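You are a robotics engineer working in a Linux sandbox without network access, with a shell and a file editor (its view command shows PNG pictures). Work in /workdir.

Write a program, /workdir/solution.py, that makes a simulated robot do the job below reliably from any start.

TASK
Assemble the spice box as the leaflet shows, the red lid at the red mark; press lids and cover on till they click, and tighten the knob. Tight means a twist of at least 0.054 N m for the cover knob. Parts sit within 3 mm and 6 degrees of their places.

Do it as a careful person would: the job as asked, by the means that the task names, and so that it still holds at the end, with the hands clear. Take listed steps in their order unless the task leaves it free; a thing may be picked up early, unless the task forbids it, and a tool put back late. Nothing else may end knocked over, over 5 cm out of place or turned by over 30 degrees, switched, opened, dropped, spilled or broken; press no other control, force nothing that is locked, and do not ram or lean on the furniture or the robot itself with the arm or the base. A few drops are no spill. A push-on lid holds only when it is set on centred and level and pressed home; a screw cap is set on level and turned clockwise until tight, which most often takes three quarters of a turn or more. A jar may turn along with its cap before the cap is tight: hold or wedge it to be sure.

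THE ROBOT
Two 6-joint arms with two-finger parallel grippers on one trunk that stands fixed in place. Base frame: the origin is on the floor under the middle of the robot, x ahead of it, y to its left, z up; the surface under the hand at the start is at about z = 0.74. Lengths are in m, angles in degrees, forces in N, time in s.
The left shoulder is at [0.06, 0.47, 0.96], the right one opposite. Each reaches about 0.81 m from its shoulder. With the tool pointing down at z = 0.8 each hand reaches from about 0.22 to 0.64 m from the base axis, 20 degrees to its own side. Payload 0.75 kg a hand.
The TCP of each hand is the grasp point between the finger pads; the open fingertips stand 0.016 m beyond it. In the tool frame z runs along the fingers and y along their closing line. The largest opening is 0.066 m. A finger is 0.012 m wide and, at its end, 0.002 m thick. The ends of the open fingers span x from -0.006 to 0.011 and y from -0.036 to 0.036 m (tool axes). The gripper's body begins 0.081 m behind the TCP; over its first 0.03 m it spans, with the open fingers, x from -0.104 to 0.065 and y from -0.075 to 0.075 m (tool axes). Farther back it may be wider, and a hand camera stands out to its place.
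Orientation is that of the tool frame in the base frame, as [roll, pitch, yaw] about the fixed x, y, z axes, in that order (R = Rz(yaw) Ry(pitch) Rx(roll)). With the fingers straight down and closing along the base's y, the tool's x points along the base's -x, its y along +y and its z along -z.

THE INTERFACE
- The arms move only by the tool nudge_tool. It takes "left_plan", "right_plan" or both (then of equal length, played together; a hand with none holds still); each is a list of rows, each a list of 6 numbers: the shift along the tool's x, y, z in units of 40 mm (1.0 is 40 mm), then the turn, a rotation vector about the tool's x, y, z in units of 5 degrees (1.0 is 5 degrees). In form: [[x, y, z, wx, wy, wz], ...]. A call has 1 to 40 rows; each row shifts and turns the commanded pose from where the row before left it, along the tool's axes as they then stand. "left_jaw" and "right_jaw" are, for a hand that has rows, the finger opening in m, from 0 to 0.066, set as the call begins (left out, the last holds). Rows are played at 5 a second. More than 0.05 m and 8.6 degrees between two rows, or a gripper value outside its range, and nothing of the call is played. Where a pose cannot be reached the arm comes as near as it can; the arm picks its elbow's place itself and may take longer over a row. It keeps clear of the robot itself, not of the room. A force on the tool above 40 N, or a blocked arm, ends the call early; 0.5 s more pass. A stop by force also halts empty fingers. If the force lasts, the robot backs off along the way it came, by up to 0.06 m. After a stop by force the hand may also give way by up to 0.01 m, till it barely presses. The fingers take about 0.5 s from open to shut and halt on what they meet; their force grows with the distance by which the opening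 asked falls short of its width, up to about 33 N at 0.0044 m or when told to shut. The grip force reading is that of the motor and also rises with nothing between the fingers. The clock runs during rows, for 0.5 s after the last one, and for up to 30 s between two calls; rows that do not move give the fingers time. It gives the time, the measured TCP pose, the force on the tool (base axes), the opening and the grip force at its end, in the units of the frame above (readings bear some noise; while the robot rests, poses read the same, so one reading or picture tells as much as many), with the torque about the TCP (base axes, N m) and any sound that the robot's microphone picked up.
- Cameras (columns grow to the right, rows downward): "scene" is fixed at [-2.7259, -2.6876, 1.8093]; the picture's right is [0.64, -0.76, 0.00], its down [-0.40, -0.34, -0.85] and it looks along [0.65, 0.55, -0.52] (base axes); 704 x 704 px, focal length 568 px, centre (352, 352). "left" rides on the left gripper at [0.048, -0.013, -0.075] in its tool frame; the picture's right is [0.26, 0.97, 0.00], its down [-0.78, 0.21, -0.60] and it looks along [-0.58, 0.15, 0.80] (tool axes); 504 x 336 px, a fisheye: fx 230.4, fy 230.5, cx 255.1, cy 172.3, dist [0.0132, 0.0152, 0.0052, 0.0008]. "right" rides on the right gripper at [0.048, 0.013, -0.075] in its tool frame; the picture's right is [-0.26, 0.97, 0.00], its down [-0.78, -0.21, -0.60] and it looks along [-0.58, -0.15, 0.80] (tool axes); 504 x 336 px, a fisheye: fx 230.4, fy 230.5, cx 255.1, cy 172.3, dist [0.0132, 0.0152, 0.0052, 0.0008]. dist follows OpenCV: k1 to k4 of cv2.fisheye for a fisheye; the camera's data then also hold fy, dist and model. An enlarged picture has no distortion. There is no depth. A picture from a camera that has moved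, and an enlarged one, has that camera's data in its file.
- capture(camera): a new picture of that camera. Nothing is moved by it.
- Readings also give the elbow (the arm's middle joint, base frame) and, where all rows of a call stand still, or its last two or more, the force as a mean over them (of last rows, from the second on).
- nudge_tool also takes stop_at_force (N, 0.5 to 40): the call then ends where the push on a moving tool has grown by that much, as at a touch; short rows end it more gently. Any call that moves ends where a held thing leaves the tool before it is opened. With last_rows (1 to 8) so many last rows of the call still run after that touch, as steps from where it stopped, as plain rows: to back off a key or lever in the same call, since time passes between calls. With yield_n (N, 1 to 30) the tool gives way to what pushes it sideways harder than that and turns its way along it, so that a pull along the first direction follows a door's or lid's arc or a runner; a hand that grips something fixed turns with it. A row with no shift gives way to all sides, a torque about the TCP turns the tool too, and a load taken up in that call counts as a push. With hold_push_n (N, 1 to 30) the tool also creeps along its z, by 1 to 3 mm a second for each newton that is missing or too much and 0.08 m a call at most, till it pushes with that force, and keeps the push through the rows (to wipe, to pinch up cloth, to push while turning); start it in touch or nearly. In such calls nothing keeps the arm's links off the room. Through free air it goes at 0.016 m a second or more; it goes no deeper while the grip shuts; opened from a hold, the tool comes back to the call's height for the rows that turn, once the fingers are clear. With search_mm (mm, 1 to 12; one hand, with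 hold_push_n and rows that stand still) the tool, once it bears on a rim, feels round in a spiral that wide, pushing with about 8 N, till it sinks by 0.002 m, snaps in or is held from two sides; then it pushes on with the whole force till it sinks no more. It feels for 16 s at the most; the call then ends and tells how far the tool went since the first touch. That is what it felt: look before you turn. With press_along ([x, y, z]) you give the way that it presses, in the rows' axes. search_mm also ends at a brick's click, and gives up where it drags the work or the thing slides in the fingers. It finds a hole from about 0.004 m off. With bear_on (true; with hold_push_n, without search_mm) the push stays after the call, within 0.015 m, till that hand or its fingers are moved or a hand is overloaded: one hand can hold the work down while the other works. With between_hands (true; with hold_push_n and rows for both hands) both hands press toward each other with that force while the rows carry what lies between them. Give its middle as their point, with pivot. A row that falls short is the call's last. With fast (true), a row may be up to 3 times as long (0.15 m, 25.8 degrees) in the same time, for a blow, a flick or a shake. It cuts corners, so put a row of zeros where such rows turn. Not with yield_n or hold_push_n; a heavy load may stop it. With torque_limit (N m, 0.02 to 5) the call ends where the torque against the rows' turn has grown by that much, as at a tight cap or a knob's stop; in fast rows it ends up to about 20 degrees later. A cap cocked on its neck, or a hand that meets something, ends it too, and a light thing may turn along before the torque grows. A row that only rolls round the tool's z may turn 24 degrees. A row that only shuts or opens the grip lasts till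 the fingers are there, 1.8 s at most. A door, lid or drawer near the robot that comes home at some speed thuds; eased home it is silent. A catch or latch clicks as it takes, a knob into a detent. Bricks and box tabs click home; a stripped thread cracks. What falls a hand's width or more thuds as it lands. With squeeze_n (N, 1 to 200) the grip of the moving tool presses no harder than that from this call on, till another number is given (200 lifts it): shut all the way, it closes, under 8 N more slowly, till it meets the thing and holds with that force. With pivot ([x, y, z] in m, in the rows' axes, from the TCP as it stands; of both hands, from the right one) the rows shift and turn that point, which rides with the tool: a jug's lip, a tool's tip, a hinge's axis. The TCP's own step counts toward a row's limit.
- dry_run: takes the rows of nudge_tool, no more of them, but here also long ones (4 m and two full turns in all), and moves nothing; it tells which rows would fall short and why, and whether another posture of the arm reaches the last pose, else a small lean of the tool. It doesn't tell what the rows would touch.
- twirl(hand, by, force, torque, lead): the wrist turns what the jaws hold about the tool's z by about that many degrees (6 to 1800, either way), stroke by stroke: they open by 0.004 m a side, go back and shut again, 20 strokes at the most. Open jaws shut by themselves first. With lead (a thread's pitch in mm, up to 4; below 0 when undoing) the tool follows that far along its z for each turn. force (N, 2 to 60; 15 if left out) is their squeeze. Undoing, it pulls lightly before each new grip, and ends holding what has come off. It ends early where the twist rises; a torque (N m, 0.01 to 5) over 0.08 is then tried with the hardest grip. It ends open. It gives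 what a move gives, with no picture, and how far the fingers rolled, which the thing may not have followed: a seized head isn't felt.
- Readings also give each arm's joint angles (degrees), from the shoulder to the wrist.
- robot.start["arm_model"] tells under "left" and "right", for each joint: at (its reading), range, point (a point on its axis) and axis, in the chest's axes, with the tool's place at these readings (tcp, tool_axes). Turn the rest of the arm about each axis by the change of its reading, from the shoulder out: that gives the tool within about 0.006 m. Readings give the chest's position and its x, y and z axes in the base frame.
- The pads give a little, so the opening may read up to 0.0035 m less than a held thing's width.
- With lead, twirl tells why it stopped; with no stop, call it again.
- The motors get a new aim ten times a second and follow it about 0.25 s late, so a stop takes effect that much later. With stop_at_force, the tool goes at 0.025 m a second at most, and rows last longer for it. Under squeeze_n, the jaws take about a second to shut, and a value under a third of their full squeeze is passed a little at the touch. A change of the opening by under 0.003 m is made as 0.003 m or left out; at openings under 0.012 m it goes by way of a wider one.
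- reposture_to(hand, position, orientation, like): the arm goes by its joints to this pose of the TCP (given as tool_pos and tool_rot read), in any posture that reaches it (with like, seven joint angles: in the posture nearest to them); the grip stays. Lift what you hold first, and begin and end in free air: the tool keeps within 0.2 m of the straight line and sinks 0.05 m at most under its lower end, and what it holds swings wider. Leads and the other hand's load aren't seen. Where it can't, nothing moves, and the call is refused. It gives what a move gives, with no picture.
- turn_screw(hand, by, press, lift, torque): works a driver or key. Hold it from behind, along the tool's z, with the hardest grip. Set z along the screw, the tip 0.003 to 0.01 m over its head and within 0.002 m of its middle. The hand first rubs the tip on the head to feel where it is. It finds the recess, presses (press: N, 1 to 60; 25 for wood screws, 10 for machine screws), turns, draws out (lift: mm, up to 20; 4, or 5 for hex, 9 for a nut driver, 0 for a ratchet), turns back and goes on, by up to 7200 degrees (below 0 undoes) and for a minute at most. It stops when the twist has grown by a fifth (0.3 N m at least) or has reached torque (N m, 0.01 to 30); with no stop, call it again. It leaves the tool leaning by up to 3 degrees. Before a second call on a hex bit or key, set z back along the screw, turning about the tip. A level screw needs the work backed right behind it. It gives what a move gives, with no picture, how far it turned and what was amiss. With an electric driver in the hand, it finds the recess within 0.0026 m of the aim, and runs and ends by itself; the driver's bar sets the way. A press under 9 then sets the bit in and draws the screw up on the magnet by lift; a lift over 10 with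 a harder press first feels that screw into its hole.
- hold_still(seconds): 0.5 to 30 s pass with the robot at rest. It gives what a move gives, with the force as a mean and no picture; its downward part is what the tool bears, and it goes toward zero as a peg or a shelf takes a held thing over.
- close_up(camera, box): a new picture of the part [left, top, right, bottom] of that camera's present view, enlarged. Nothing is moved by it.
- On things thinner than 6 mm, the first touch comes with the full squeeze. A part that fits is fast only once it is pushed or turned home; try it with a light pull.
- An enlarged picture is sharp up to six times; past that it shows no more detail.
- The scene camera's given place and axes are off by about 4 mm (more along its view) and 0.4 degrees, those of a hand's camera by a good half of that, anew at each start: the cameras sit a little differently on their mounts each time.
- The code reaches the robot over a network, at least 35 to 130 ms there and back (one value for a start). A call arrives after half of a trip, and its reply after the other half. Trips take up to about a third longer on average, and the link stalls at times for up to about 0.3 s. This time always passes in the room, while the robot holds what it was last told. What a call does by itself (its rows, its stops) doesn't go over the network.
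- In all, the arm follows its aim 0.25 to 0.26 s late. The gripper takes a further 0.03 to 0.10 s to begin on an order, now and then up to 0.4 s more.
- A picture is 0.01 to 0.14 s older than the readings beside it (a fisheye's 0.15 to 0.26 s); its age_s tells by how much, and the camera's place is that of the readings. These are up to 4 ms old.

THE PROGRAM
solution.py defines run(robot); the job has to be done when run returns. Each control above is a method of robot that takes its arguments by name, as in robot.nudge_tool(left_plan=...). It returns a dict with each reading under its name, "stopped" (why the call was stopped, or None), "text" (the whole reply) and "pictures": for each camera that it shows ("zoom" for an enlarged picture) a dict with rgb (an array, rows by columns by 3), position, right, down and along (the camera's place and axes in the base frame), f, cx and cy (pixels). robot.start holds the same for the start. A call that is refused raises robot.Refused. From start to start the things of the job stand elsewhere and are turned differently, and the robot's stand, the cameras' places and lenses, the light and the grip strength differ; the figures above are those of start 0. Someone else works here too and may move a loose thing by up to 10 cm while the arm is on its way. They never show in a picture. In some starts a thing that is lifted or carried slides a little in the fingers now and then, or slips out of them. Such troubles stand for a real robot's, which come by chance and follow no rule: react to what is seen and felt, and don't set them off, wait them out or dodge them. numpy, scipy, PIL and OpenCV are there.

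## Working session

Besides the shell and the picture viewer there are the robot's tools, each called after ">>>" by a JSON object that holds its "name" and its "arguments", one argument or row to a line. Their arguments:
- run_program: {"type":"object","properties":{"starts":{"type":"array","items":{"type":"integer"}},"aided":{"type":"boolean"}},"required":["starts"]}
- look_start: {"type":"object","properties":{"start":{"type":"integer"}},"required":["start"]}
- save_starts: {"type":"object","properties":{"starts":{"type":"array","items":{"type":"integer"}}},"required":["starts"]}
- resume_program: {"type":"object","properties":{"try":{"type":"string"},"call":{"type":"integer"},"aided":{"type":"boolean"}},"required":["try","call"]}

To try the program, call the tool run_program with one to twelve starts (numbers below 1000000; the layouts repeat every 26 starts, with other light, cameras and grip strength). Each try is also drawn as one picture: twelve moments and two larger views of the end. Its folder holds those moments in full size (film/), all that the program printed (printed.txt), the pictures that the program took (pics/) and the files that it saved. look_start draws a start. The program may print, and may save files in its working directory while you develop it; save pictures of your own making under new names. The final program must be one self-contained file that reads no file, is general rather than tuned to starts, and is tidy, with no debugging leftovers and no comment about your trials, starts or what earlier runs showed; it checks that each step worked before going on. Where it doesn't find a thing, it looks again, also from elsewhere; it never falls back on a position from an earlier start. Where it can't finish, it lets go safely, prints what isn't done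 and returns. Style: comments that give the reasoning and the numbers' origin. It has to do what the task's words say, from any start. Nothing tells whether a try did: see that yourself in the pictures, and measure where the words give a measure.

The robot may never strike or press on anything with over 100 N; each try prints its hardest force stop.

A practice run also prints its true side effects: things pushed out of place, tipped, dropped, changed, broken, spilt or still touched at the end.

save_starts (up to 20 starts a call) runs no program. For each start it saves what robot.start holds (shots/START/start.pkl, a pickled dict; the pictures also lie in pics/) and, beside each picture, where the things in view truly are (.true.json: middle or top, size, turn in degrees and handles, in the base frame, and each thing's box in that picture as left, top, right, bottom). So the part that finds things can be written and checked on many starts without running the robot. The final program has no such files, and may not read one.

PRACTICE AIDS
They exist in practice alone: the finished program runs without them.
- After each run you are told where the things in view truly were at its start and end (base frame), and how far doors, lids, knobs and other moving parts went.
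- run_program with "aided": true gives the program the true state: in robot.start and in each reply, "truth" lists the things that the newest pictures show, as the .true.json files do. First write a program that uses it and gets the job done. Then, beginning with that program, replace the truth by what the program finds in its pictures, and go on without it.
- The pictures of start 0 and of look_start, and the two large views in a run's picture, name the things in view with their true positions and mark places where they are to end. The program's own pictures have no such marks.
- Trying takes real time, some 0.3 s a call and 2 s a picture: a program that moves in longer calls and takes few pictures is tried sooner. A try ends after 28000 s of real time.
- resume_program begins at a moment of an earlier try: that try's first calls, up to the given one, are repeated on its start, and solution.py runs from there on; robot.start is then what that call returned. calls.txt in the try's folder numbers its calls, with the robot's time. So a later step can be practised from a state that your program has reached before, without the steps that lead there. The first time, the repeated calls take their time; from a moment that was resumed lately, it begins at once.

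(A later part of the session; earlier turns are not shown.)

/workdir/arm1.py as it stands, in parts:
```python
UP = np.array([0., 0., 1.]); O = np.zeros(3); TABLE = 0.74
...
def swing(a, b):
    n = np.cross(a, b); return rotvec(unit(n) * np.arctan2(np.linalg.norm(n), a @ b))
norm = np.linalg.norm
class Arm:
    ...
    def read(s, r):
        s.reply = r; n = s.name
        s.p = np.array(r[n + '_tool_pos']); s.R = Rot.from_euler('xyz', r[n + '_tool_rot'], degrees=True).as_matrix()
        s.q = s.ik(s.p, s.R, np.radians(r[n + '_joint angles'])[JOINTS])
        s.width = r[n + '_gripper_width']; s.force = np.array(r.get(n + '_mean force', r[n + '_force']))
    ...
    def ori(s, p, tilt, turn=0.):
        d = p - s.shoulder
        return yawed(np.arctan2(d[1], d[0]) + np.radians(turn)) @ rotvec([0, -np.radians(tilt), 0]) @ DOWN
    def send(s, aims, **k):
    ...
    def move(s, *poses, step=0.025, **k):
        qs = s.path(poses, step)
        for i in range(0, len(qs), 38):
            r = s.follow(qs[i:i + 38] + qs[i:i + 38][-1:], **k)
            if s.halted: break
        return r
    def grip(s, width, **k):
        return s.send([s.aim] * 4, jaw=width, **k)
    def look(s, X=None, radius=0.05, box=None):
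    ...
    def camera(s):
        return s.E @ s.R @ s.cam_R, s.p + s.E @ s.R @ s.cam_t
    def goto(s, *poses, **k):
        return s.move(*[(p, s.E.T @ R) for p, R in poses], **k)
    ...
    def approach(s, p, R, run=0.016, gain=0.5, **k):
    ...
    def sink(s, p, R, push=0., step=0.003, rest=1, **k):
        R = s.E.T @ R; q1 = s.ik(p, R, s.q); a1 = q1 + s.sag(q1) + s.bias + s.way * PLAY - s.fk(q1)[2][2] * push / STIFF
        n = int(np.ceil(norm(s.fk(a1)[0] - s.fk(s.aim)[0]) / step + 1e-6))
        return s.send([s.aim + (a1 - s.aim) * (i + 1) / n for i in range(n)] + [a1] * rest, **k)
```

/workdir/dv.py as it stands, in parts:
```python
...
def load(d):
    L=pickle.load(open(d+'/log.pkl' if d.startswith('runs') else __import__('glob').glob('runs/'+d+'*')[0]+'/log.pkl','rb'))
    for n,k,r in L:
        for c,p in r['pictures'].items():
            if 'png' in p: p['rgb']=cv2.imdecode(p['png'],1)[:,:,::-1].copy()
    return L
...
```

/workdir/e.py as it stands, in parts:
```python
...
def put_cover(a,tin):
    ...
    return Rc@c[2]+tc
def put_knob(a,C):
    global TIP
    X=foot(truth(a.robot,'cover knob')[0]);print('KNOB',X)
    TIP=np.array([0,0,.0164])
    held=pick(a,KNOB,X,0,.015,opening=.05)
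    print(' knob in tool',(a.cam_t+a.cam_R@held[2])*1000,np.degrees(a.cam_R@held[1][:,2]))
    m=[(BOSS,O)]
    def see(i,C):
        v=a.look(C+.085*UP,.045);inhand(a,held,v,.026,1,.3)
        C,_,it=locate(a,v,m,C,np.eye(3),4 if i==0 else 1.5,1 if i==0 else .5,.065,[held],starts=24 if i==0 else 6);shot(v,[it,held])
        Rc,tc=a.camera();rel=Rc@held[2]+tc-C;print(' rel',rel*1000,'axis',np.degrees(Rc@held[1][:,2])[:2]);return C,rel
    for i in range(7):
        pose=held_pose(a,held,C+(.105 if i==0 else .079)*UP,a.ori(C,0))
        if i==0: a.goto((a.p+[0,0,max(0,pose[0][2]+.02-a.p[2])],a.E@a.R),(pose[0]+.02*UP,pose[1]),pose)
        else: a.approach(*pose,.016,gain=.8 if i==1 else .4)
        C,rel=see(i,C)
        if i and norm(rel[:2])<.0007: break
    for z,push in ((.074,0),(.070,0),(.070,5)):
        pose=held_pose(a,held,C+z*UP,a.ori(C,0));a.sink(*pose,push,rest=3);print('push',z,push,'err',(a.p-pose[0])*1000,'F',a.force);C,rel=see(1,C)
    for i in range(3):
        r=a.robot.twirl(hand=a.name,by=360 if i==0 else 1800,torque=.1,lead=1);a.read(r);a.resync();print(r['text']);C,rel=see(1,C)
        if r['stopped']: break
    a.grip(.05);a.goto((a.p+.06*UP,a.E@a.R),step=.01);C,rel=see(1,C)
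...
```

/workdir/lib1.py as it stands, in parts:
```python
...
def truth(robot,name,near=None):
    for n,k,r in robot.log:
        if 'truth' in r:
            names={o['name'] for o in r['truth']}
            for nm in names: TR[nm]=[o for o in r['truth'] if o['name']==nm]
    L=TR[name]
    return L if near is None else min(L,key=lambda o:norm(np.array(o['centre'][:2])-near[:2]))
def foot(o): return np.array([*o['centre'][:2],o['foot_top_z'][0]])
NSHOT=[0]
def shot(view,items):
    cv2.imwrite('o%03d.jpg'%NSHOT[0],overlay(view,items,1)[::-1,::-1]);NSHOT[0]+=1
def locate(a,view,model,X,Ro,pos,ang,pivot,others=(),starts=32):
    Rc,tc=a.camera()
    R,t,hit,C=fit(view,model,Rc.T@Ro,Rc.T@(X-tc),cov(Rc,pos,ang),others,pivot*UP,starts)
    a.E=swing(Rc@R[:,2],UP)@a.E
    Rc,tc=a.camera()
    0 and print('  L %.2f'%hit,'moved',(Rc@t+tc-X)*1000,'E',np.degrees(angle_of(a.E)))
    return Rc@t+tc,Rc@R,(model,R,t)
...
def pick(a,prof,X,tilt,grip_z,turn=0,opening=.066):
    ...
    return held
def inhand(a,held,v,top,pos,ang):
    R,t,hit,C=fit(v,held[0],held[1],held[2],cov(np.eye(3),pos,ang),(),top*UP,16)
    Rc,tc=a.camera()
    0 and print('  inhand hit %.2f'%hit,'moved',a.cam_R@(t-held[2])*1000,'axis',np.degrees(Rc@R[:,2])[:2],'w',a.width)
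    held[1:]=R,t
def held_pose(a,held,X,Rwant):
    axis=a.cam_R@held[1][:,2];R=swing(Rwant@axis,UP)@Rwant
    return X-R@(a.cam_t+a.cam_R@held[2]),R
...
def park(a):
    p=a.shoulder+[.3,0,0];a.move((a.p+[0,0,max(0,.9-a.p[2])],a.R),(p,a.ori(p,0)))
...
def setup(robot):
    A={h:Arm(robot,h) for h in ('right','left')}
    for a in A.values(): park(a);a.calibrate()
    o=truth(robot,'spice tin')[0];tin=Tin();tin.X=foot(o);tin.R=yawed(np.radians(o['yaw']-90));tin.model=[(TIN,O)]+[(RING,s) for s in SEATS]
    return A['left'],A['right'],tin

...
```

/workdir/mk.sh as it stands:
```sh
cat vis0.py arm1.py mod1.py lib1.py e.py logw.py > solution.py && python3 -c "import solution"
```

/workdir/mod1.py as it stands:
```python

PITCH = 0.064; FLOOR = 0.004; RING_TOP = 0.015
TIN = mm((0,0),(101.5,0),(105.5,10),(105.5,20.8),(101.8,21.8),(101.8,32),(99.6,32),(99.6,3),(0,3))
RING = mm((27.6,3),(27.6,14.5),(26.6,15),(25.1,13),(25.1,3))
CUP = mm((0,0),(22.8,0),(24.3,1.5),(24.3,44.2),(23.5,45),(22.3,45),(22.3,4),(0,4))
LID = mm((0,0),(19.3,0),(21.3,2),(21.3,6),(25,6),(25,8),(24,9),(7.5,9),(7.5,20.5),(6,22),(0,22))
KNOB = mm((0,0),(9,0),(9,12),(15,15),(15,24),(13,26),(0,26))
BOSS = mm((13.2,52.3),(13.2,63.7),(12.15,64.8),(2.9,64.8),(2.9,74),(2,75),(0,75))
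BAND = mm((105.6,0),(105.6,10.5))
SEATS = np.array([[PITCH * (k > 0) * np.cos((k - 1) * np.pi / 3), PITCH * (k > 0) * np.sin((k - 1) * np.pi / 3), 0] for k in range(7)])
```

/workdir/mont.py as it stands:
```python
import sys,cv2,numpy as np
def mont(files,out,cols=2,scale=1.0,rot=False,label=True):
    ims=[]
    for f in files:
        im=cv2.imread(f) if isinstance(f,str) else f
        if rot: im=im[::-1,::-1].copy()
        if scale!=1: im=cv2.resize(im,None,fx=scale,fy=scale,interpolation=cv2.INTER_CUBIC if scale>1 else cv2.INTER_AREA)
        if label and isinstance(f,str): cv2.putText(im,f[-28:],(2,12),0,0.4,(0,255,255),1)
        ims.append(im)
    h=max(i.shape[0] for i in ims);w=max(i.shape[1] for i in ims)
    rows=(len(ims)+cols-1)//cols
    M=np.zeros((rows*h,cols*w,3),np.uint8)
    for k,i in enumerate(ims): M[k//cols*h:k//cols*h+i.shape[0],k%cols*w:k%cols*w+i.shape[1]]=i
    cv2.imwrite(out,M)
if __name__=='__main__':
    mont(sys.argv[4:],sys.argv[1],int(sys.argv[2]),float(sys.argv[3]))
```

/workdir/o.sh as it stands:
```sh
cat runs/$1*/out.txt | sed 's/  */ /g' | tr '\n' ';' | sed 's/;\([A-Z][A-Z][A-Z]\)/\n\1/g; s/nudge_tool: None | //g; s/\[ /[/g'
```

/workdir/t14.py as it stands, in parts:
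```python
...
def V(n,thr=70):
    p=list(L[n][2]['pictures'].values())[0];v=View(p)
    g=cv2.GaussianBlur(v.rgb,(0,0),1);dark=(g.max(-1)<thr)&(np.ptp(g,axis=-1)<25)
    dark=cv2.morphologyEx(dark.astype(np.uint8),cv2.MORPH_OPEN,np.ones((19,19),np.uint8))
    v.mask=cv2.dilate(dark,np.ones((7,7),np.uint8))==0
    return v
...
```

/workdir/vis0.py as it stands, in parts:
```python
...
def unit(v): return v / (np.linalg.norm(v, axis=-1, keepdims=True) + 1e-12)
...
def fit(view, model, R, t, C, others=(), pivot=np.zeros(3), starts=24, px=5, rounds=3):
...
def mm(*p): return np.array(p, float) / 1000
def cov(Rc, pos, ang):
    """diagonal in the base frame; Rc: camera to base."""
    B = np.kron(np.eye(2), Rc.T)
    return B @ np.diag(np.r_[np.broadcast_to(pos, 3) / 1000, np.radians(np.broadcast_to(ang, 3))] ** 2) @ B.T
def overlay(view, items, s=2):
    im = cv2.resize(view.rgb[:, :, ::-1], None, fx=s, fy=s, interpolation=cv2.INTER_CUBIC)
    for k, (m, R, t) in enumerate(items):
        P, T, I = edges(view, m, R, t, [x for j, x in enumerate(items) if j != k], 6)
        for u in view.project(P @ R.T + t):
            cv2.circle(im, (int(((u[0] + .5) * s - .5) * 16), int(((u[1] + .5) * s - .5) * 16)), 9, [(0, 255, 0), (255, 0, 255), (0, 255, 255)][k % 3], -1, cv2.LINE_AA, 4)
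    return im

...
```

```bash
cd /workdir && python3 - <<'E'
from dv import *
from mont import mont
L=load('019')
for i,(n,k,r) in enumerate(L):
    if i<47: continue
    c=[(o['name'][-5:],o['centre'],o['yaw'],o['tilt']) for o in r.get('truth',[]) if o['name'] in('clear cover','cover knob','spice tin')]
    print(i,n,r.get('clock'),r.get('right_tool_pos'),r.get('right_tool_rot'),c if n=='close_up' else '')
ims=[]
for n in (22,29,54,56,58,62):
    p=list(L[n][2]['pictures'].values())
    if p: ims.append(p[0]['rgb'][::-1,::-1,::-1].copy())
mont(ims,'v/a.jpg',3)
E
```

```text
47 nudge_tool 66.3 [0.4398, -0.0461, 0.86] [176.6, 6.8, -132.0] 
48 close_up None None None [('e tin', [0.441, -0.042, 0.756], -90.0, 0), ('cover', [0.441, -0.042, 0.798], -72.0, 0), (' knob', [0.441, -0.042, 0.844], -174.0, 0)]
49 nudge_tool 67.8 [0.4398, -0.0465, 0.8599] [176.6, 8.2, -132.2] 
50 close_up None None None [('e tin', [0.441, -0.042, 0.756], -90.0, 0), ('cover', [0.441, -0.042, 0.798], -72.0, 0)]
51 nudge_tool 69.4 [0.4398, -0.0465, 0.8599] [176.6, 8.2, -132.2] 
52 close_up None None None [('e tin', [0.441, -0.042, 0.756], -90.0, 0), ('cover', [0.441, -0.042, 0.798], -72.0, 0)]
53 nudge_tool 71.2 [0.4399, -0.0465, 0.8598] [176.7, 8.4, -132.2] 
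54 close_up None None None [('e tin', [0.441, -0.042, 0.756], -90.0, 0), ('cover', [0.441, -0.042, 0.798], -72.0, 0)]
55 twirl 117.8 [0.4386, -0.0451, 0.8509] [178.7, -6.4, 89.9] 
56 close_up None None None [('e tin', [0.439, -0.04, 0.756], -91.0, 0), ('cover', [0.439, -0.04, 0.798], -73.0, 0), (' knob', [0.439, -0.04, 0.843], -171.0, 0)]
57 twirl 175.6 [0.4414, -0.0412, 0.8381] [175.7, 5.6, -137.2] 
58 close_up None None None [('e tin', [0.439, -0.041, 0.756], -93.0, 0), ('cover', [0.439, -0.041, 0.798], -75.0, 0)]
59 nudge_tool 177.3 [0.441, -0.0417, 0.8381] [175.7, 5.4, -137.2] 
60 nudge_tool 179.3 [0.4402, -0.043, 0.894] [175.9, 4.5, -136.9] 
61 close_up None None None [('e tin', [0.439, -0.041, 0.756], -93.0, 0), ('cover', [0.439, -0.041, 0.798], -75.0, 0), (' knob', [0.439, -0.041, 0.843], -173.0, 0)]
62 nudge_tool 184.0 [0.3612, -0.4695, 0.9645] [-179.8, 1.1, -179.6] 
```

View /workdir/v/a.jpg

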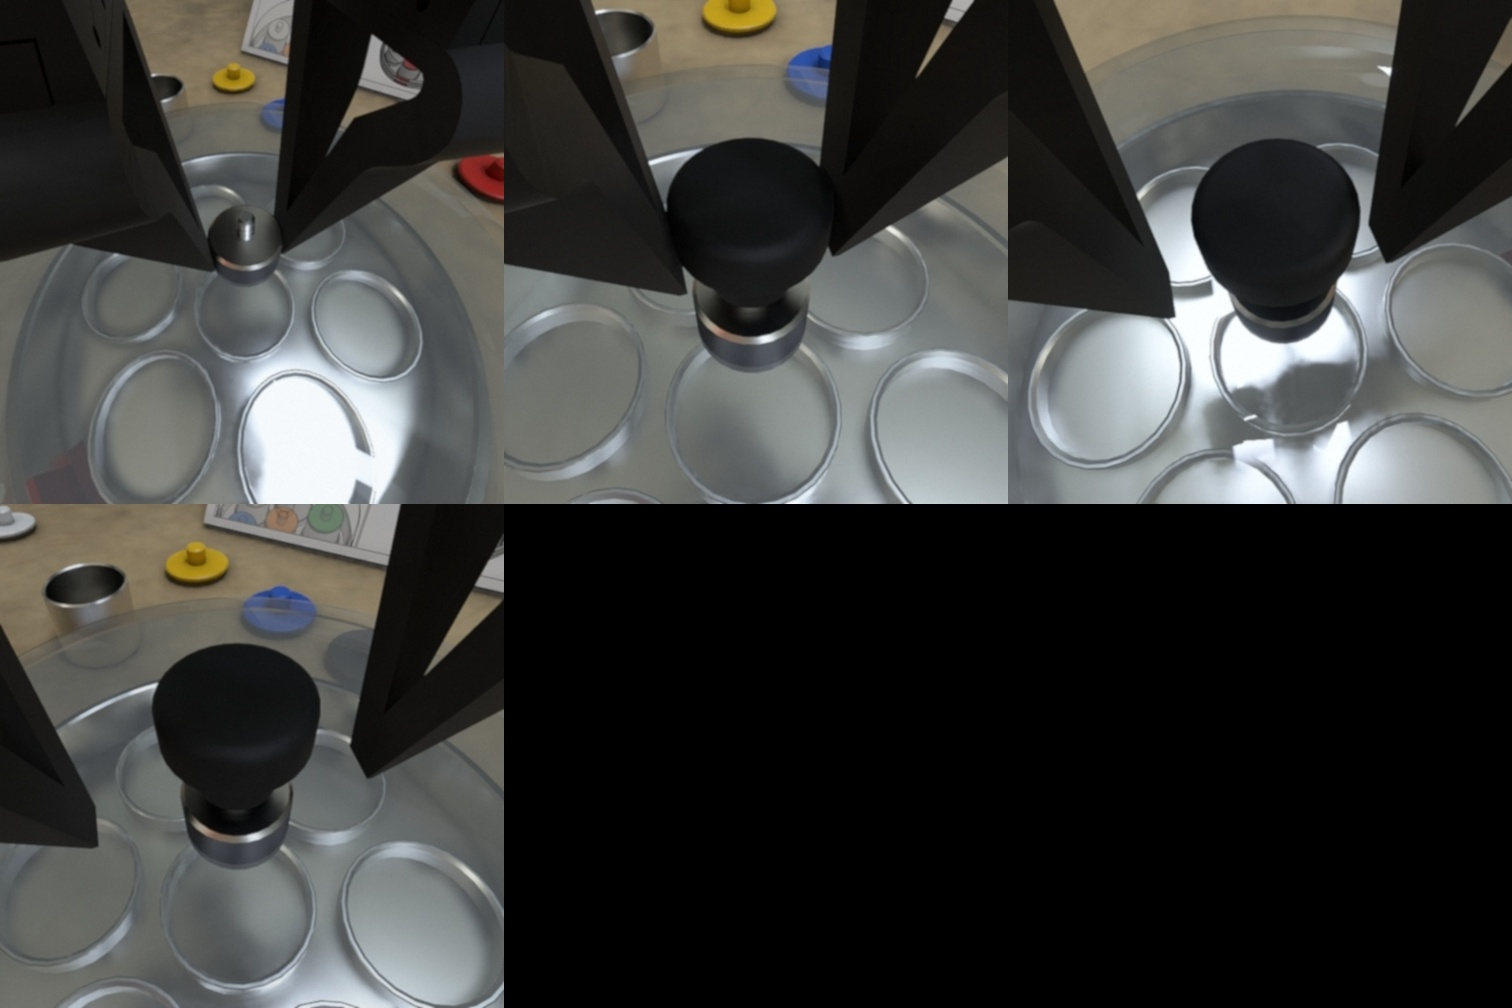

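```bash
cd /workdir && python3 - <<'E'
s=open('e.py').read()
s=s[:s.index('def put_knob')]+'''def tr(a):
    a.look();T={o['name']:o for o in a.robot.log[-1][2]['truth']}
    print(' T',[(n[-5:],T[n]['centre'],T[n]['yaw'],T[n]['tilt']) for n in ('spice tin','clear cover','cover knob') if n in T],'p',a.p*1000,'J6 %.1f'%np.degrees(a.q[5]),'M',a.reply[a.name+'_wrist_torque'][2],'F',a.force)
def roll(a,deg,step=12,**k):
    n=int(np.ceil(abs(deg)/step));d=np.zeros(6);d[5]=np.radians(deg);keep=a.aim.copy(),a.bias.copy()
    r=a.send([a.aim+d*(i+1)/n for i in range(n)],**k)
    print('ROLL',deg,r['stopped']);return r
def put_knob(a,C):
    global TIP
    X=foot(truth(a.robot,'cover knob')[0]);print('KNOB',X)
    TIP=np.array([0,0,.0164]);ANG[0]=.02
    held=pick(a,KNOB,X,0,.015,opening=.05)
    print(' knob in tool',(a.cam_t+a.cam_R@held[2])*1000,np.degrees(a.cam_R@held[1][:,2]))
    m=[(BOSS,O)]
    def see(i,C):
        v=a.look(C+.085*UP,.045);inhand(a,held,v,.026,1,.3)
        C,_,it=locate(a,v,m,C,np.eye(3),4 if i==0 else 1.5,1 if i==0 else .5,.065,[held],starts=24 if i==0 else 6);shot(v,[it,held])
        Rc,tc=a.camera();rel=Rc@held[2]+tc-C;print(' rel',rel*1000,'axis',np.degrees(Rc@held[1][:,2])[:2]);return C,rel
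    for i in range(7):
        pose=held_pose(a,held,C+(.105 if i==0 else .079)*UP,a.ori(C,0))
        if i==0: a.goto((a.p+[0,0,max(0,pose[0][2]+.02-a.p[2])],a.E@a.R),(pose[0]+.02*UP,pose[1]),pose)
        else: a.approach(*pose,.016,gain=.8 if i==1 else .4)
        C,rel=see(i,C)
        if i and norm(rel[:2])<.0007: break
    for z,push in ((.070,0),(.070,5)):
        pose=held_pose(a,held,C+z*UP,a.ori(C,0));a.sink(*pose,push,rest=3);print('push',z,push,'err',(a.p-pose[0])*1000,'F',a.force);C,rel=see(1,C)
    a.sink(*pose,0);tr(a);print('MARK',a.robot.n)
    a.grip(.045);tr(a)
    for k in range(4):
        roll(a,-150-np.degrees(a.aim[5]),20);tr(a);a.grip(0.);tr(a)
        for i in range(4):
            r=roll(a,70,torque_limit=.1);tr(a)
            if r['stopped']: break
        if r['stopped']: break
        a.grip(.045)
    for lim in (.1,.15,.25):
        r=roll(a,20,4,torque_limit=lim);tr(a)
    a.grip(.05);a.goto((a.p+.06*UP,a.E@a.R),step=.01);tr(a)
def run(robot):
    a,b,tin=setup(robot)
    C=put_cover(b,tin)
    put_knob(b,C)
    park(b)
    p=np.array([.55,-.15,.92]);b.move((p,b.ori(p,45)));b.look();b.look(np.array([.8,-.02,.82]),.08)
'''
open('e.py','w').write(s)
s=open('lib1.py').read()
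s=s.replace("NSHOT=[0]","NSHOT=[0];ANG=[1.]").replace("cov(Rc,pos,ang)","cov(Rc,pos,ang*ANG[0])").replace("cov(np.eye(3),pos,ang)","cov(np.eye(3),pos,ang*ANG[0])")
open('lib1.py','w').write(s)
E
sh mk.sh
```

```text
(no output)
```

>>> {"name": "run_program", "arguments": {
  "starts": [10],
  "aided": true
}}

```text
start 10: the program ran to its end; ended at 142 s after 115 calls; force stops 0; side effects: none; picture: runs/020_start10/film.png
truly, at the start (base frame, m): spice tin middle [0.441, -0.042, 0.756], turned -90.0 degrees; spice cup middle [0.319, 0.109, 0.762], turned -89.0 degrees; spice cup middle [0.335, 0.196, 0.762], turned -72.0 degrees; spice cup middle [0.478, 0.222, 0.762], turned -116.0 degrees; spice cup middle [0.448, 0.138, 0.762], turned -73.0 degrees; spice cup middle [0.533, 0.121, 0.762], turned 10.0 degrees; spice cup middle [0.47, 0.323, 0.762], turned 123.0 degrees; spice cup middle [0.363, 0.295, 0.762], turned 10.0 degrees; red cup lid middle [0.642, -0.139, 0.751], turned -79.0 degrees; green cup lid middle [0.729, -0.336, 0.751], turned 88.0 degrees; black cup lid middle [0.602, -0.033, 0.751], turned -80.0 degrees; white cup lid middle [0.615, 0.323, 0.751], turned -54.0 degrees; blue cup lid middle [0.617, 0.036, 0.751], turned -90.0 degrees; orange cup lid middle [0.639, -0.238, 0.751], turned 27.0 degrees; clear cover middle [0.435, -0.279, 0.777], turned -92.0 degrees; cover knob middle [0.606, -0.388, 0.753], turned 147.0 degrees
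truly, at the end (base frame, m): spice tin middle [0.44, -0.041, 0.756], turned -90.0 degrees; spice cup middle [0.319, 0.109, 0.762], turned -89.0 degrees; spice cup middle [0.335, 0.196, 0.762], turned -72.0 degrees; spice cup middle [0.478, 0.222, 0.762], turned -116.0 degrees; spice cup middle [0.448, 0.138, 0.762], turned -73.0 degrees; spice cup middle [0.533, 0.121, 0.762], turned 10.0 degrees; spice cup middle [0.47, 0.323, 0.762], turned 123.0 degrees; spice cup middle [0.363, 0.295, 0.762], turned 10.0 degrees; red cup lid middle [0.642, -0.139, 0.751], turned -79.0 degrees; yellow cup lid middle [0.643, 0.123, 0.751], turned -103.0 degrees; green cup lid middle [0.729, -0.336, 0.751], turned 88.0 degrees; black cup lid middle [0.602, -0.033, 0.751], turned -80.0 degrees; white cup lid middle [0.615, 0.323, 0.751], turned -54.0 degrees; blue cup lid middle [0.617, 0.036, 0.751], turned -90.0 degrees; orange cup lid middle [0.639, -0.238, 0.751], turned 27.0 degrees; clear cover middle [0.44, -0.041, 0.798], turned -72.0 degrees
T [('e tin', [0.44, -0.041, 0.756], -90.0, 0), ('cover', [0.44, -0.041, 0.798], -72.0, 0), (' knob', [0.475, -0.005, 0.826], 64.0, 180)] p [440.40 -43.70 909.30] J6 166.7 M 0.05 F [-3.60 -4.50 -1.70]
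```

```bash
cd /workdir && sh o.sh 020 | cut -c1-900 | sed "s/'//g; s/e tin/tin/g"
```

```text
right mount [-1.26 1.40 0.35] 1.0;left mount [1.36 0.95 0.81] 0.8928571428571429
COVER [0.43 -0.28 0.74] 1; pick err [-0.36 0.79 0.25]; gripped 0.025 32.3; rel [1.38 5.77 76.95] axis [-1.76 -0.27]; rel [3.02 -1.39 36.94] axis [-0.02 -0.28]; rel [0.48 0.26 37.72] axis [0.03 -0.28];push 0 err [0.22 0.12 0.33] F [1.33 0.78 1.49]; rel [-0.12 0.19 22.20] axis [0.23 -0.14];push 8 err [0.42 0.22 -0.37] F [0.10 -0.64 8.21]; rel [-0.68 -0.08 20.89] axis [0.77 0.59]; #28 heard: snap;push 18 err [0.62 0.12 -1.77] F [-0.44 -1.00 12.96]; rel [-0.43 -0.45 20.29] axis [0.74 0.54];cover on tin [1.39 0.75 18.80]
KNOB [0.61 -0.39 0.74]; pick err [0.26 3.66 1.03]; gripped 0.0281 33.0; knob in tool [1.51 0.26 28.51] [-0.24 0.12 -57.30]; rel [0.03 4.23 113.31] axis [-0.65 -0.68]; rel [1.90 -3.23 78.01] axis [-0.22 -0.05]; rel [0.86 -1.00 77.86] axis [0.01 0.06]; rel [-0.62 -0.56 76.75] axis [0.05 0.41]; rel [0.41 -0.75 78.38] axis [-0.29 0.03]; rel [0.71 0.40 78.68] axis [-0.05 -0.30]; rel [0.21 -0.46 78.97] axis [0.14 0.21];push 0.07 0 err [0.47 0.74 7.97] F [2.23 1.31 12.38]; rel [0.51 0.51 78.02] axis [-0.26 -0.24];push 0.07 5 err [0.68 0.79 7.83] F [-4.15 -5.17 12.01]; rel [1.98 1.12 76.41] axis [-0.47 -0.47]; T [(tin, [0.441, -0.042, 0.756], -90.0, 0), (cover, [0.441, -0.042, 0.798], -72.0, 0)] p [443.50 -42.60 865.60] J6 -2.0 M -0.01 F [-4.10 -6.00 8.10]
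MARK 62; T [(tin, [0.441, -0.042, 0.756], -90.0, 0), (cover, [0.441, -0.042, 0.798], -72.0, 0)] p [441.30 -43.10 855.20] J6 -2.1 M 0.01 F [-1.85 -2.39 2.41]
ROLL -147.97599378800672 None; T [(tin, [0.441, -0.042, 0.756], -90.0, 0), (cover, [0.441, -0.042, 0.798], -72.0, 0), ( knob, [0.476, -0.006, 0.826], 64.0, 180)] p [440.80 -43.50 852.20] J6 -149.4 M -0.09 F [0.80 0.30 0.50]; T [(tin, [0.441, -0.042, 0.756], -90.0, 0), (cover, [0.441, -0.042, 0.798], -72.0, 0), ( knob, [0.476, -0.006, 0.826], 64.0, 180)] p [440.70 -44.10 853.10] J6 -149.7 M -0.08 F [-1.46 -2.33 1.26]
ROLL 70 None; T [(tin, [0.441, -0.042, 0.756], -90.0, 0), (cover, [0.441, -0.042, 0.798], -72.0, 0), ( knob, [0.476, -0.006, 0.826], 64.0, 180)] p [441.10 -43.60 853.10] J6 -80.7 M 0.06 F [-1.60 -2.20 1.70]
ROLL 70 None; T [(tin, [0.441, -0.042, 0.756], -90.0, 0), (cover, [0.441, -0.042, 0.798], -72.0, 0), ( knob, [0.476, -0.006, 0.826], 64.0, 180)] p [441.00 -43.20 853.10] J6 -10.5 M 0.02 F [-0.60 -1.30 1.60]
ROLL 70 None; T [(tin, [0.441, -0.042, 0.756], -90.0, 0), (cover, [0.441, -0.042, 0.798], -72.0, 0), ( knob, [0.476, -0.006, 0.826], 64.0, 180)] p [440.70 -43.20 853.10] J6 59.5 M 0.04 F [3.20 3.40 3.10]
ROLL 70 None; T [(tin, [0.441, -0.042, 0.756], -90.0, 0), (cover, [0.441, -0.042, 0.798], -72.0, 0), ( knob, [0.476, -0.006, 0.826], 64.0, 180)] p [439.60 -43.90 853.10] J6 129.3 M 0.06 F [-2.30 -3.20 1.20]
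ROLL -280.0 None; T [(tin, [0.441, -0.041, 0.756], -90.0, 0), (cover, [0.441, -0.041, 0.798], -72.0, 0), ( knob, [0.476, -0.006, 0.826], 64.0, 180)] p [439.10 -44.00 851.60] J6 -149.2 M -0.04 F [-3.60 -4.30 -0.10]; T [(tin, [0.441, -0.041, 0.756], -90.0, 0), (cover, [0.441, -0.041, 0.798], -72.0, 0), ( knob, [0.476, -0.005, 0.826], 64.0, 180)] p [439.50 -43.80 853.40] J6 -149.6 M -0.04 F [-5.27 -5.62 -0.13]
ROLL 70 None; T [(tin, [0.441, -0.041, 0.756], -90.0, 0), (cover, [0.441, -0.041, 0.798], -72.0, 0), ( knob, [0.476, -0.006, 0.826], 64.0, 180)] p [440.30 -42.50 853.20] J6 -80.2 M 0.03 F [0.60 0.70 2.40]
ROLL 70 None; T [(tin, [0.441, -0.041, 0.756], -90.0, 0), (cover, [0.441, -0.041, 0.798], -72.0, 0), ( knob, [0.476, -0.006, 0.826], 64.0, 180)] p [440.30 -43.20 853.00] J6 -10.5 M 0.04 F [-1.20 -0.40 2.10]
ROLL 70 None; T [(tin, [0.441, -0.041, 0.756], -90.0, 0), (cover, [0.441, -0.041, 0.798], -72.0, 0), ( knob, [0.476, -0.006, 0.826], 64.0, 180)] p [440.10 -43.00 853.00] J6 59.9 M 0.04 F [0.30 -0.20 0.30]
ROLL 70 None; T [(tin, [0.441, -0.041, 0.756], -90.0, 0), (cover, [0.441, -0.041, 0.798], -72.0, 0), ( knob, [0.476, -0.006, 0.826], 64.0, 180)] p [439.70 -42.60 853.30] J6 129.5 M 0.06 F [-1.20 -1.60 0.60]
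ROLL -280.0 None; T [(tin, [0.441, -0.041, 0.756], -90.0, 0), (cover, [0.441, -0.041, 0.798], -72.0, 0), ( knob, [0.476, -0.006, 0.826], 64.0, 180)] p [438.30 -43.50 852.50] J6 -149.2 M -0.04 F [-6.40 -6.60 -0.30]; T [(tin, [0.441, -0.04, 0.756], -90.0, 0), (cover, [0.441, -0.04, 0.798], -72.0, 0), ( knob, [0.476, -0.005, 0.826], 64.0, 180)] p [438.70 -43.50 852.00] J6 -149.9 M 0.05 F [-4.87 -5.28 0.00]
ROLL 70 None; T [(tin, [0.441, -0.041, 0.756], -90.0, 0), (cover, [0.441, -0.041, 0.798], -72.0, 0), ( knob, [0.476, -0.005, 0.826], 64.0, 180)] p [438.40 -42.00 852.00] J6 -80.5 M 0.01 F [0.20 -0.40 -0.10]
ROLL 70 None; T [(tin, [0.44, -0.041, 0.756], -90.0, 0), (cover, [0.44, -0.041, 0.798], -72.0, 0), ( knob, [0.475, -0.005, 0.826], 64.0, 180)] p [439.60 -43.10 851.90] J6 -10.5 M 0.07 F [-0.20 -3.00 -0.60]
ROLL 70 None; T [(tin, [0.44, -0.041, 0.756], -90.0, 0), (cover, [0.44, -0.041, 0.798], -72.0, 0), ( knob, [0.475, -0.005, 0.826], 64.0, 180)] p [439.90 -43.80 851.80] J6 59.6 M 0.06 F [-3.20 -3.70 1.10]; #101 nudge_tool: stopped in row 5 (right hand): the held thing left the tool; the commanded pose is now the measured one | stopped in row 5 (right hand): the held thing left the tool; the commanded pose is now the measured one
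ROLL 70 stopped in row 5 (right hand): the held thing left the tool; the commanded pose is now the measured one; T [(tin, [0.44, -0.041, 0.756], -90.0, 0), (cover, [0.44, -0.041, 0.798], -72.0, 0), ( knob, [0.475, -0.005, 0.826], 64.0, 180)] p [440.50 -42.80 853.90] J6 106.1 M 0.08 F [-0.40 -1.10 0.70]
ROLL 20 None; T [(tin, [0.44, -0.041, 0.756], -90.0, 0), (cover, [0.44, -0.041, 0.798], -72.0, 0)] p [441.00 -42.50 854.00] J6 125.8 M 0.03 F [1.30 2.80 0.50]
ROLL 20 None; T [(tin, [0.44, -0.041, 0.756], -90.0, 0), (cover, [0.44, -0.041, 0.798], -72.0, 0), ( knob, [0.475, -0.005, 0.826], 64.0, 180)] p [439.50 -43.10 853.10] J6 145.7 M 0.03 F [-3.80 -3.00 -1.00]
ROLL 20 None; T [(tin, [0.44, -0.041, 0.756], -90.0, 0), (cover, [0.44, -0.041, 0.798], -72.0, 0), ( knob, [0.475, -0.005, 0.826], 64.0, 180)] p [439.50 -43.40 853.40] J6 165.9 M 0.01 F [-4.50 -4.50 -0.70]; T [(tin, [0.44, -0.041, 0.756], -90.0, 0), (cover, [0.44, -0.041, 0.798], -72.0, 0), ( knob, [0.475, -0.005, 0.826], 64.0, 180)] p [440.40 -43.70 909.30] J6 166.7 M 0.05 F [-3.60 -4.50 -1.70];
```

```bash
cd /workdir && ls runs/020*/o*.jpg | wc -l; python3 - <<'E'
from mont import mont
import cv2,glob
f=sorted(glob.glob('runs/020*/o*.jpg'))
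ims=[cv2.imread(f[i]) for i in (9,10,11,12,-3,-1)]
ims=[cv2.resize(((i[60:420,70:430]/255.)**.6*255).astype('uint8'),None,fx=1.6,fy=1.6,interpolation=cv2.INTER_CUBIC) for i in ims]
mont(ims,'v/a.jpg',3)
E
```

```text
20
```

View /workdir/v/a.jpg

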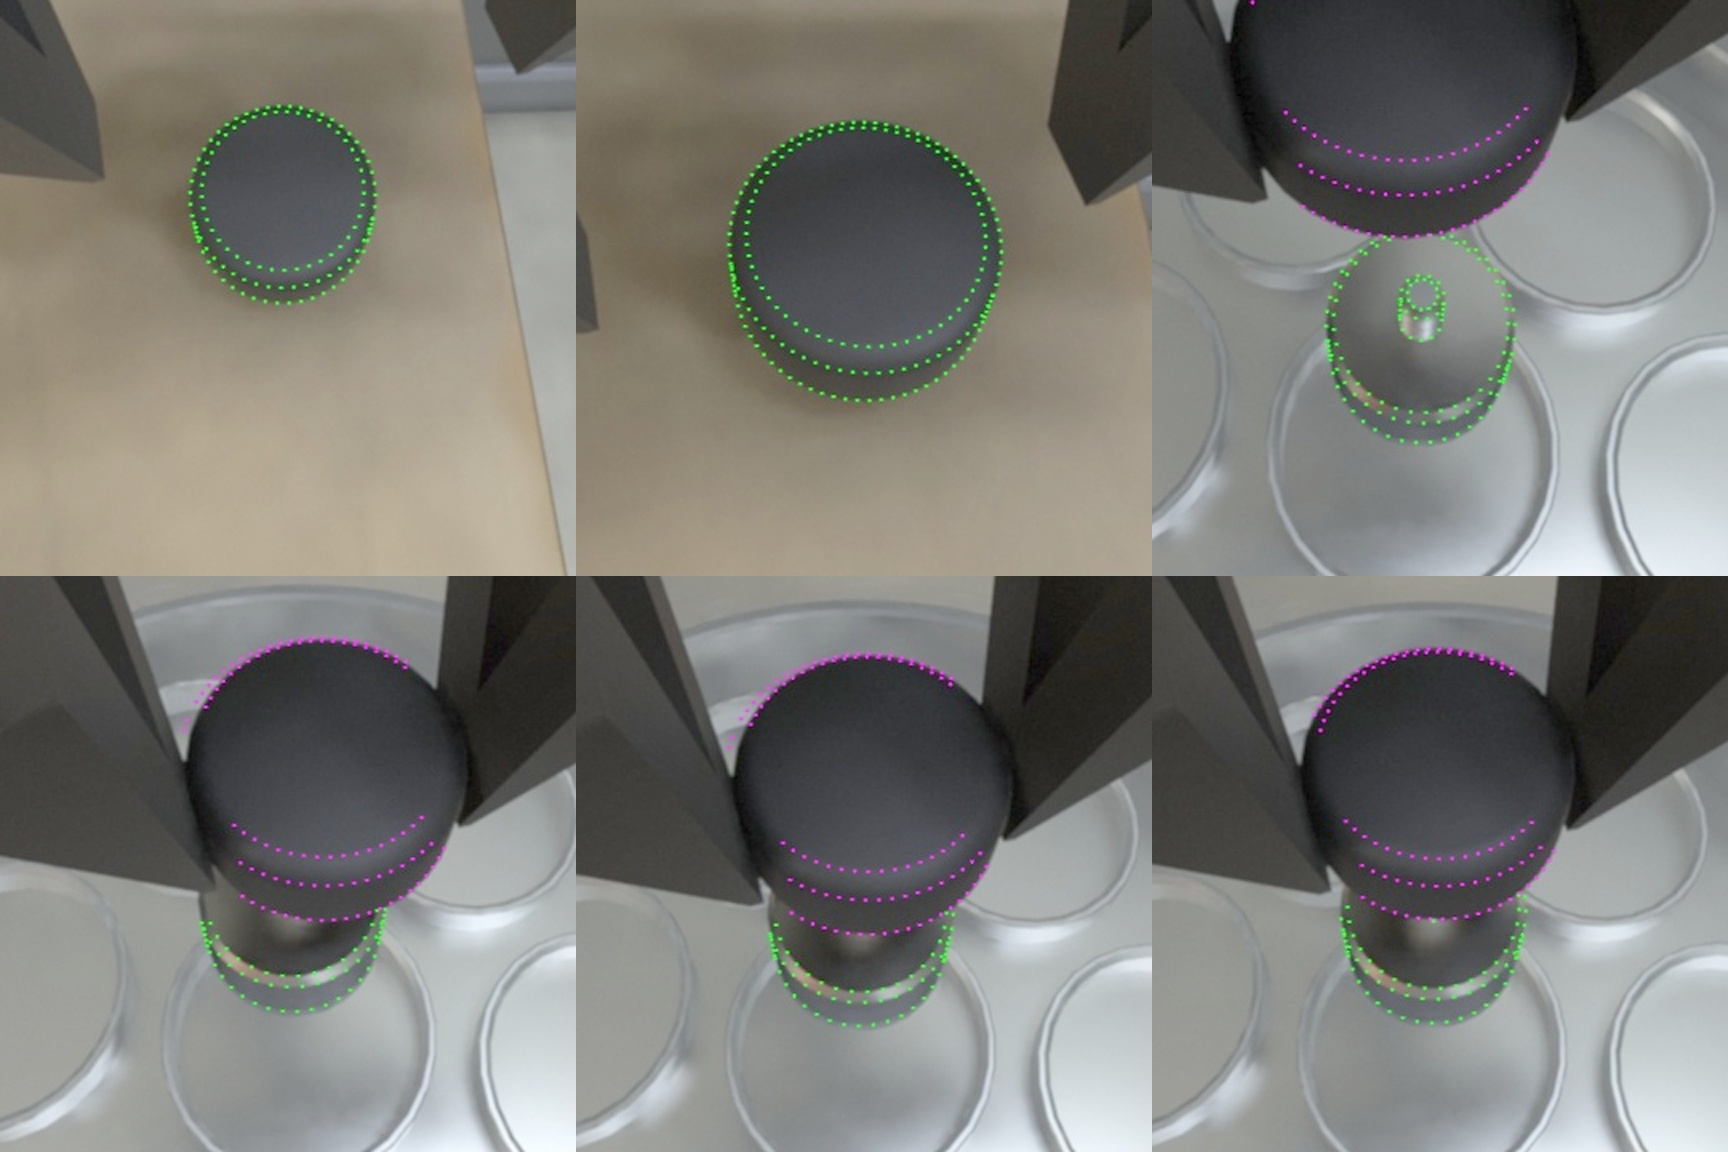

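```bash
cd /workdir && cat > t15.py <<'E'
from t14 import *
from mont import mont
def bk(p):
    rs,z1,rh,z2,z3,rt=p
    return [(mm((0,0),(rs,0),(rs,z1),(rh,z2),(rh,z3),(rt,26),(0,26)),O)]
pk=[9,12,15,15,24,13];ims=[]
for n in (18,20):
    v=V(n,0);X=np.array([.4158,-.1203,.9675])
    R,t,hit,C=fit(v,bk(pk),v.R.T,v.R.T@(X-v.t),cov(v.R,2,2),(),.02*UP,64);print(n,hit,v.R@t+v.t)
    v.rgb=(np.clip(v.rgb/110.,0,1)**.6*255).astype('uint8')
    ims.append(overlay(v,[(bk(pk),R,t)],3)[::-1,::-1][250:1150,350:1250])
mont(ims,'v/a.jpg',2)
E
python3 t15.py
```

```text
18 0.5062071698369022 [ 0.4165 -0.1208  0.9683]
20 0.4175575013024474 [ 0.4158 -0.12    0.9674]
```

View /workdir/v/a.jpg

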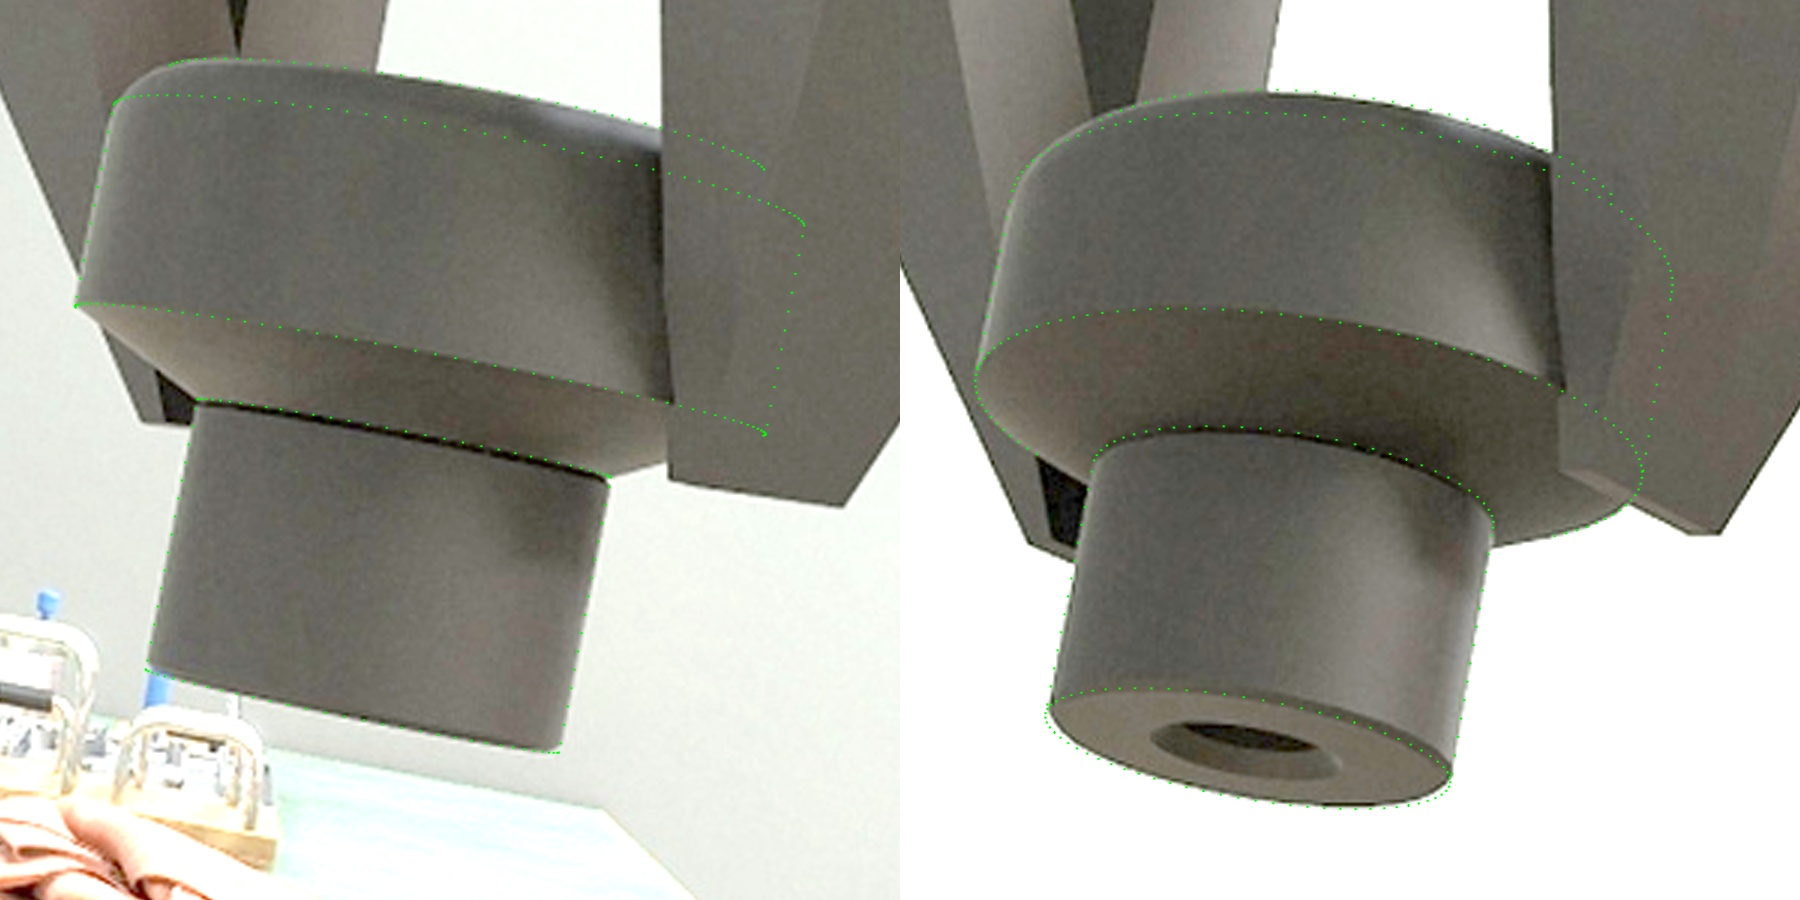

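```bash
cd /workdir && python3 - <<'E'
s=open('lib1.py').read()
a=s.index('def inhand');b=s.index('def held_pose')
s=s[:a]+'''def inhand(a,held,v,top,pos,ang):
    R=a.cam_R@held[1];t=a.cam_t+a.cam_R@held[2];c=t+R[:,2]*top
    R=swing(R[:,2],unit(R[:,2]*[1,0,1]))@R;t=c*[1,0,1]-R[:,2]*top
    R,t,hit,C=fit(v,held[0],a.cam_R.T@R,a.cam_R.T@(t-a.cam_t),cov(a.cam_R,np.array([pos,.25,pos]),np.array([.5,ang,.01])*ANG[0]),(),top*UP,16)
    held[1:]=R,t
    print('  inhand %.2f'%hit,(a.cam_t+a.cam_R@t)*1000)
'''+s[b:]
open('lib1.py','w').write(s)
s=open('e.py').read()
s=s.replace("def put_knob(a,C):","def put_knob(a,C,tin):").replace("put_knob(b,C)","put_knob(b,C,tin)")
a=s.index("    m=[(BOSS,O)]");b=s.index("    for i in range(7):")
s=s[:a]+'''    m=tin.model+[(BOSS,.0203*UP),(BAND,.0203*UP)]
    def see(i,C):
        v=a.look(C+.07*UP,.07);ANG[0]=.02;inhand(a,held,v,.02,1,.3);ANG[0]=1
        tin.X,tin.R,it=locate(a,v,m,tin.X,tin.R,4 if i==0 else 1.5,1 if i==0 else .5,.02,[held],starts=24 if i==0 else 6);shot(v,[it,held]);C=tin.X+.0203*UP
        Rc,tc=a.camera();R,t,hit,_=fit(v,[(BOSS,O)],Rc.T,Rc.T@(C-tc),cov(Rc,1,.02),[held],.06*UP,8);print('  boss %.2f'%hit,(Rc@t+tc-C)*1000)
        rel=Rc@held[2]+tc-C;print(' rel',rel*1000,'axis',np.degrees(Rc@held[1][:,2])[:2]);return C,rel
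'''+s[b:]
s=s.replace("a.look();T={o['name']:o for o in a.robot.log[-1][2]['truth']}","a.look();T={o['name']:o for o in a.robot.log[-1][2]['truth']}")
s=s.replace("[(n[-5:],T[n]['centre'],T[n]['yaw'],T[n]['tilt']) for n in ('spice tin','clear cover','cover knob') if n in T]","[(T[n]['centre'][k:],T[n]['yaw'],T[n]['tilt']) for n,k in (('clear cover',2),('cover knob',0)) if n in T]")
open('e.py','w').write(s)
E
sh mk.sh
```

```text
(no output)
```

>>> {"name": "run_program", "arguments": {
  "starts": [10],
  "aided": true
}}

```text
start 10: the program ran to its end; ended at 156 s after 123 calls; force stops 0; side effects: none; picture: runs/021_start10/film.png
truly, at the start (base frame, m): spice tin middle [0.441, -0.042, 0.756], turned -90.0 degrees; spice cup middle [0.319, 0.109, 0.762], turned -89.0 degrees; spice cup middle [0.335, 0.196, 0.762], turned -72.0 degrees; spice cup middle [0.478, 0.222, 0.762], turned -116.0 degrees; spice cup middle [0.448, 0.138, 0.762], turned -73.0 degrees; spice cup middle [0.533, 0.121, 0.762], turned 10.0 degrees; spice cup middle [0.47, 0.323, 0.762], turned 123.0 degrees; spice cup middle [0.363, 0.295, 0.762], turned 10.0 degrees; red cup lid middle [0.642, -0.139, 0.751], turned -79.0 degrees; green cup lid middle [0.729, -0.336, 0.751], turned 88.0 degrees; black cup lid middle [0.602, -0.033, 0.751], turned -80.0 degrees; white cup lid middle [0.615, 0.323, 0.751], turned -54.0 degrees; blue cup lid middle [0.617, 0.036, 0.751], turned -90.0 degrees; orange cup lid middle [0.639, -0.238, 0.751], turned 27.0 degrees; clear cover middle [0.435, -0.279, 0.777], turned -92.0 degrees; cover knob middle [0.606, -0.388, 0.753], turned 147.0 degrees
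truly, at the end (base frame, m): spice tin middle [0.44, -0.041, 0.756], turned -91.0 degrees; spice cup middle [0.319, 0.109, 0.762], turned -89.0 degrees; spice cup middle [0.335, 0.196, 0.762], turned -72.0 degrees; spice cup middle [0.478, 0.222, 0.762], turned -116.0 degrees; spice cup middle [0.448, 0.138, 0.762], turned -73.0 degrees; spice cup middle [0.533, 0.121, 0.762], turned 10.0 degrees; spice cup middle [0.47, 0.323, 0.762], turned 123.0 degrees; spice cup middle [0.363, 0.295, 0.762], turned 10.0 degrees; red cup lid middle [0.642, -0.139, 0.751], turned -79.0 degrees; yellow cup lid middle [0.643, 0.123, 0.751], turned -103.0 degrees; green cup lid middle [0.729, -0.336, 0.751], turned 88.0 degrees; black cup lid middle [0.602, -0.033, 0.751], turned -80.0 degrees; white cup lid middle [0.615, 0.323, 0.751], turned -54.0 degrees; blue cup lid middle [0.617, 0.036, 0.751], turned -90.0 degrees; orange cup lid middle [0.639, -0.238, 0.751], turned 27.0 degrees; clear cover middle [0.44, -0.041, 0.798], turned -73.0 degrees
, -73.0, 0), ([0.44, -0.041, 0.841], 149.0, 0)] p [438.40 -44.40 853.50] J6 175.1 M 0.06 F [-3.50 -3.60 -0.80]
 T [([0.798], -73.0, 0)] p [436.50 -45.30 907.40] J6 175.2 M -0.01 F [-4.80 -5.10 -1.80]
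```

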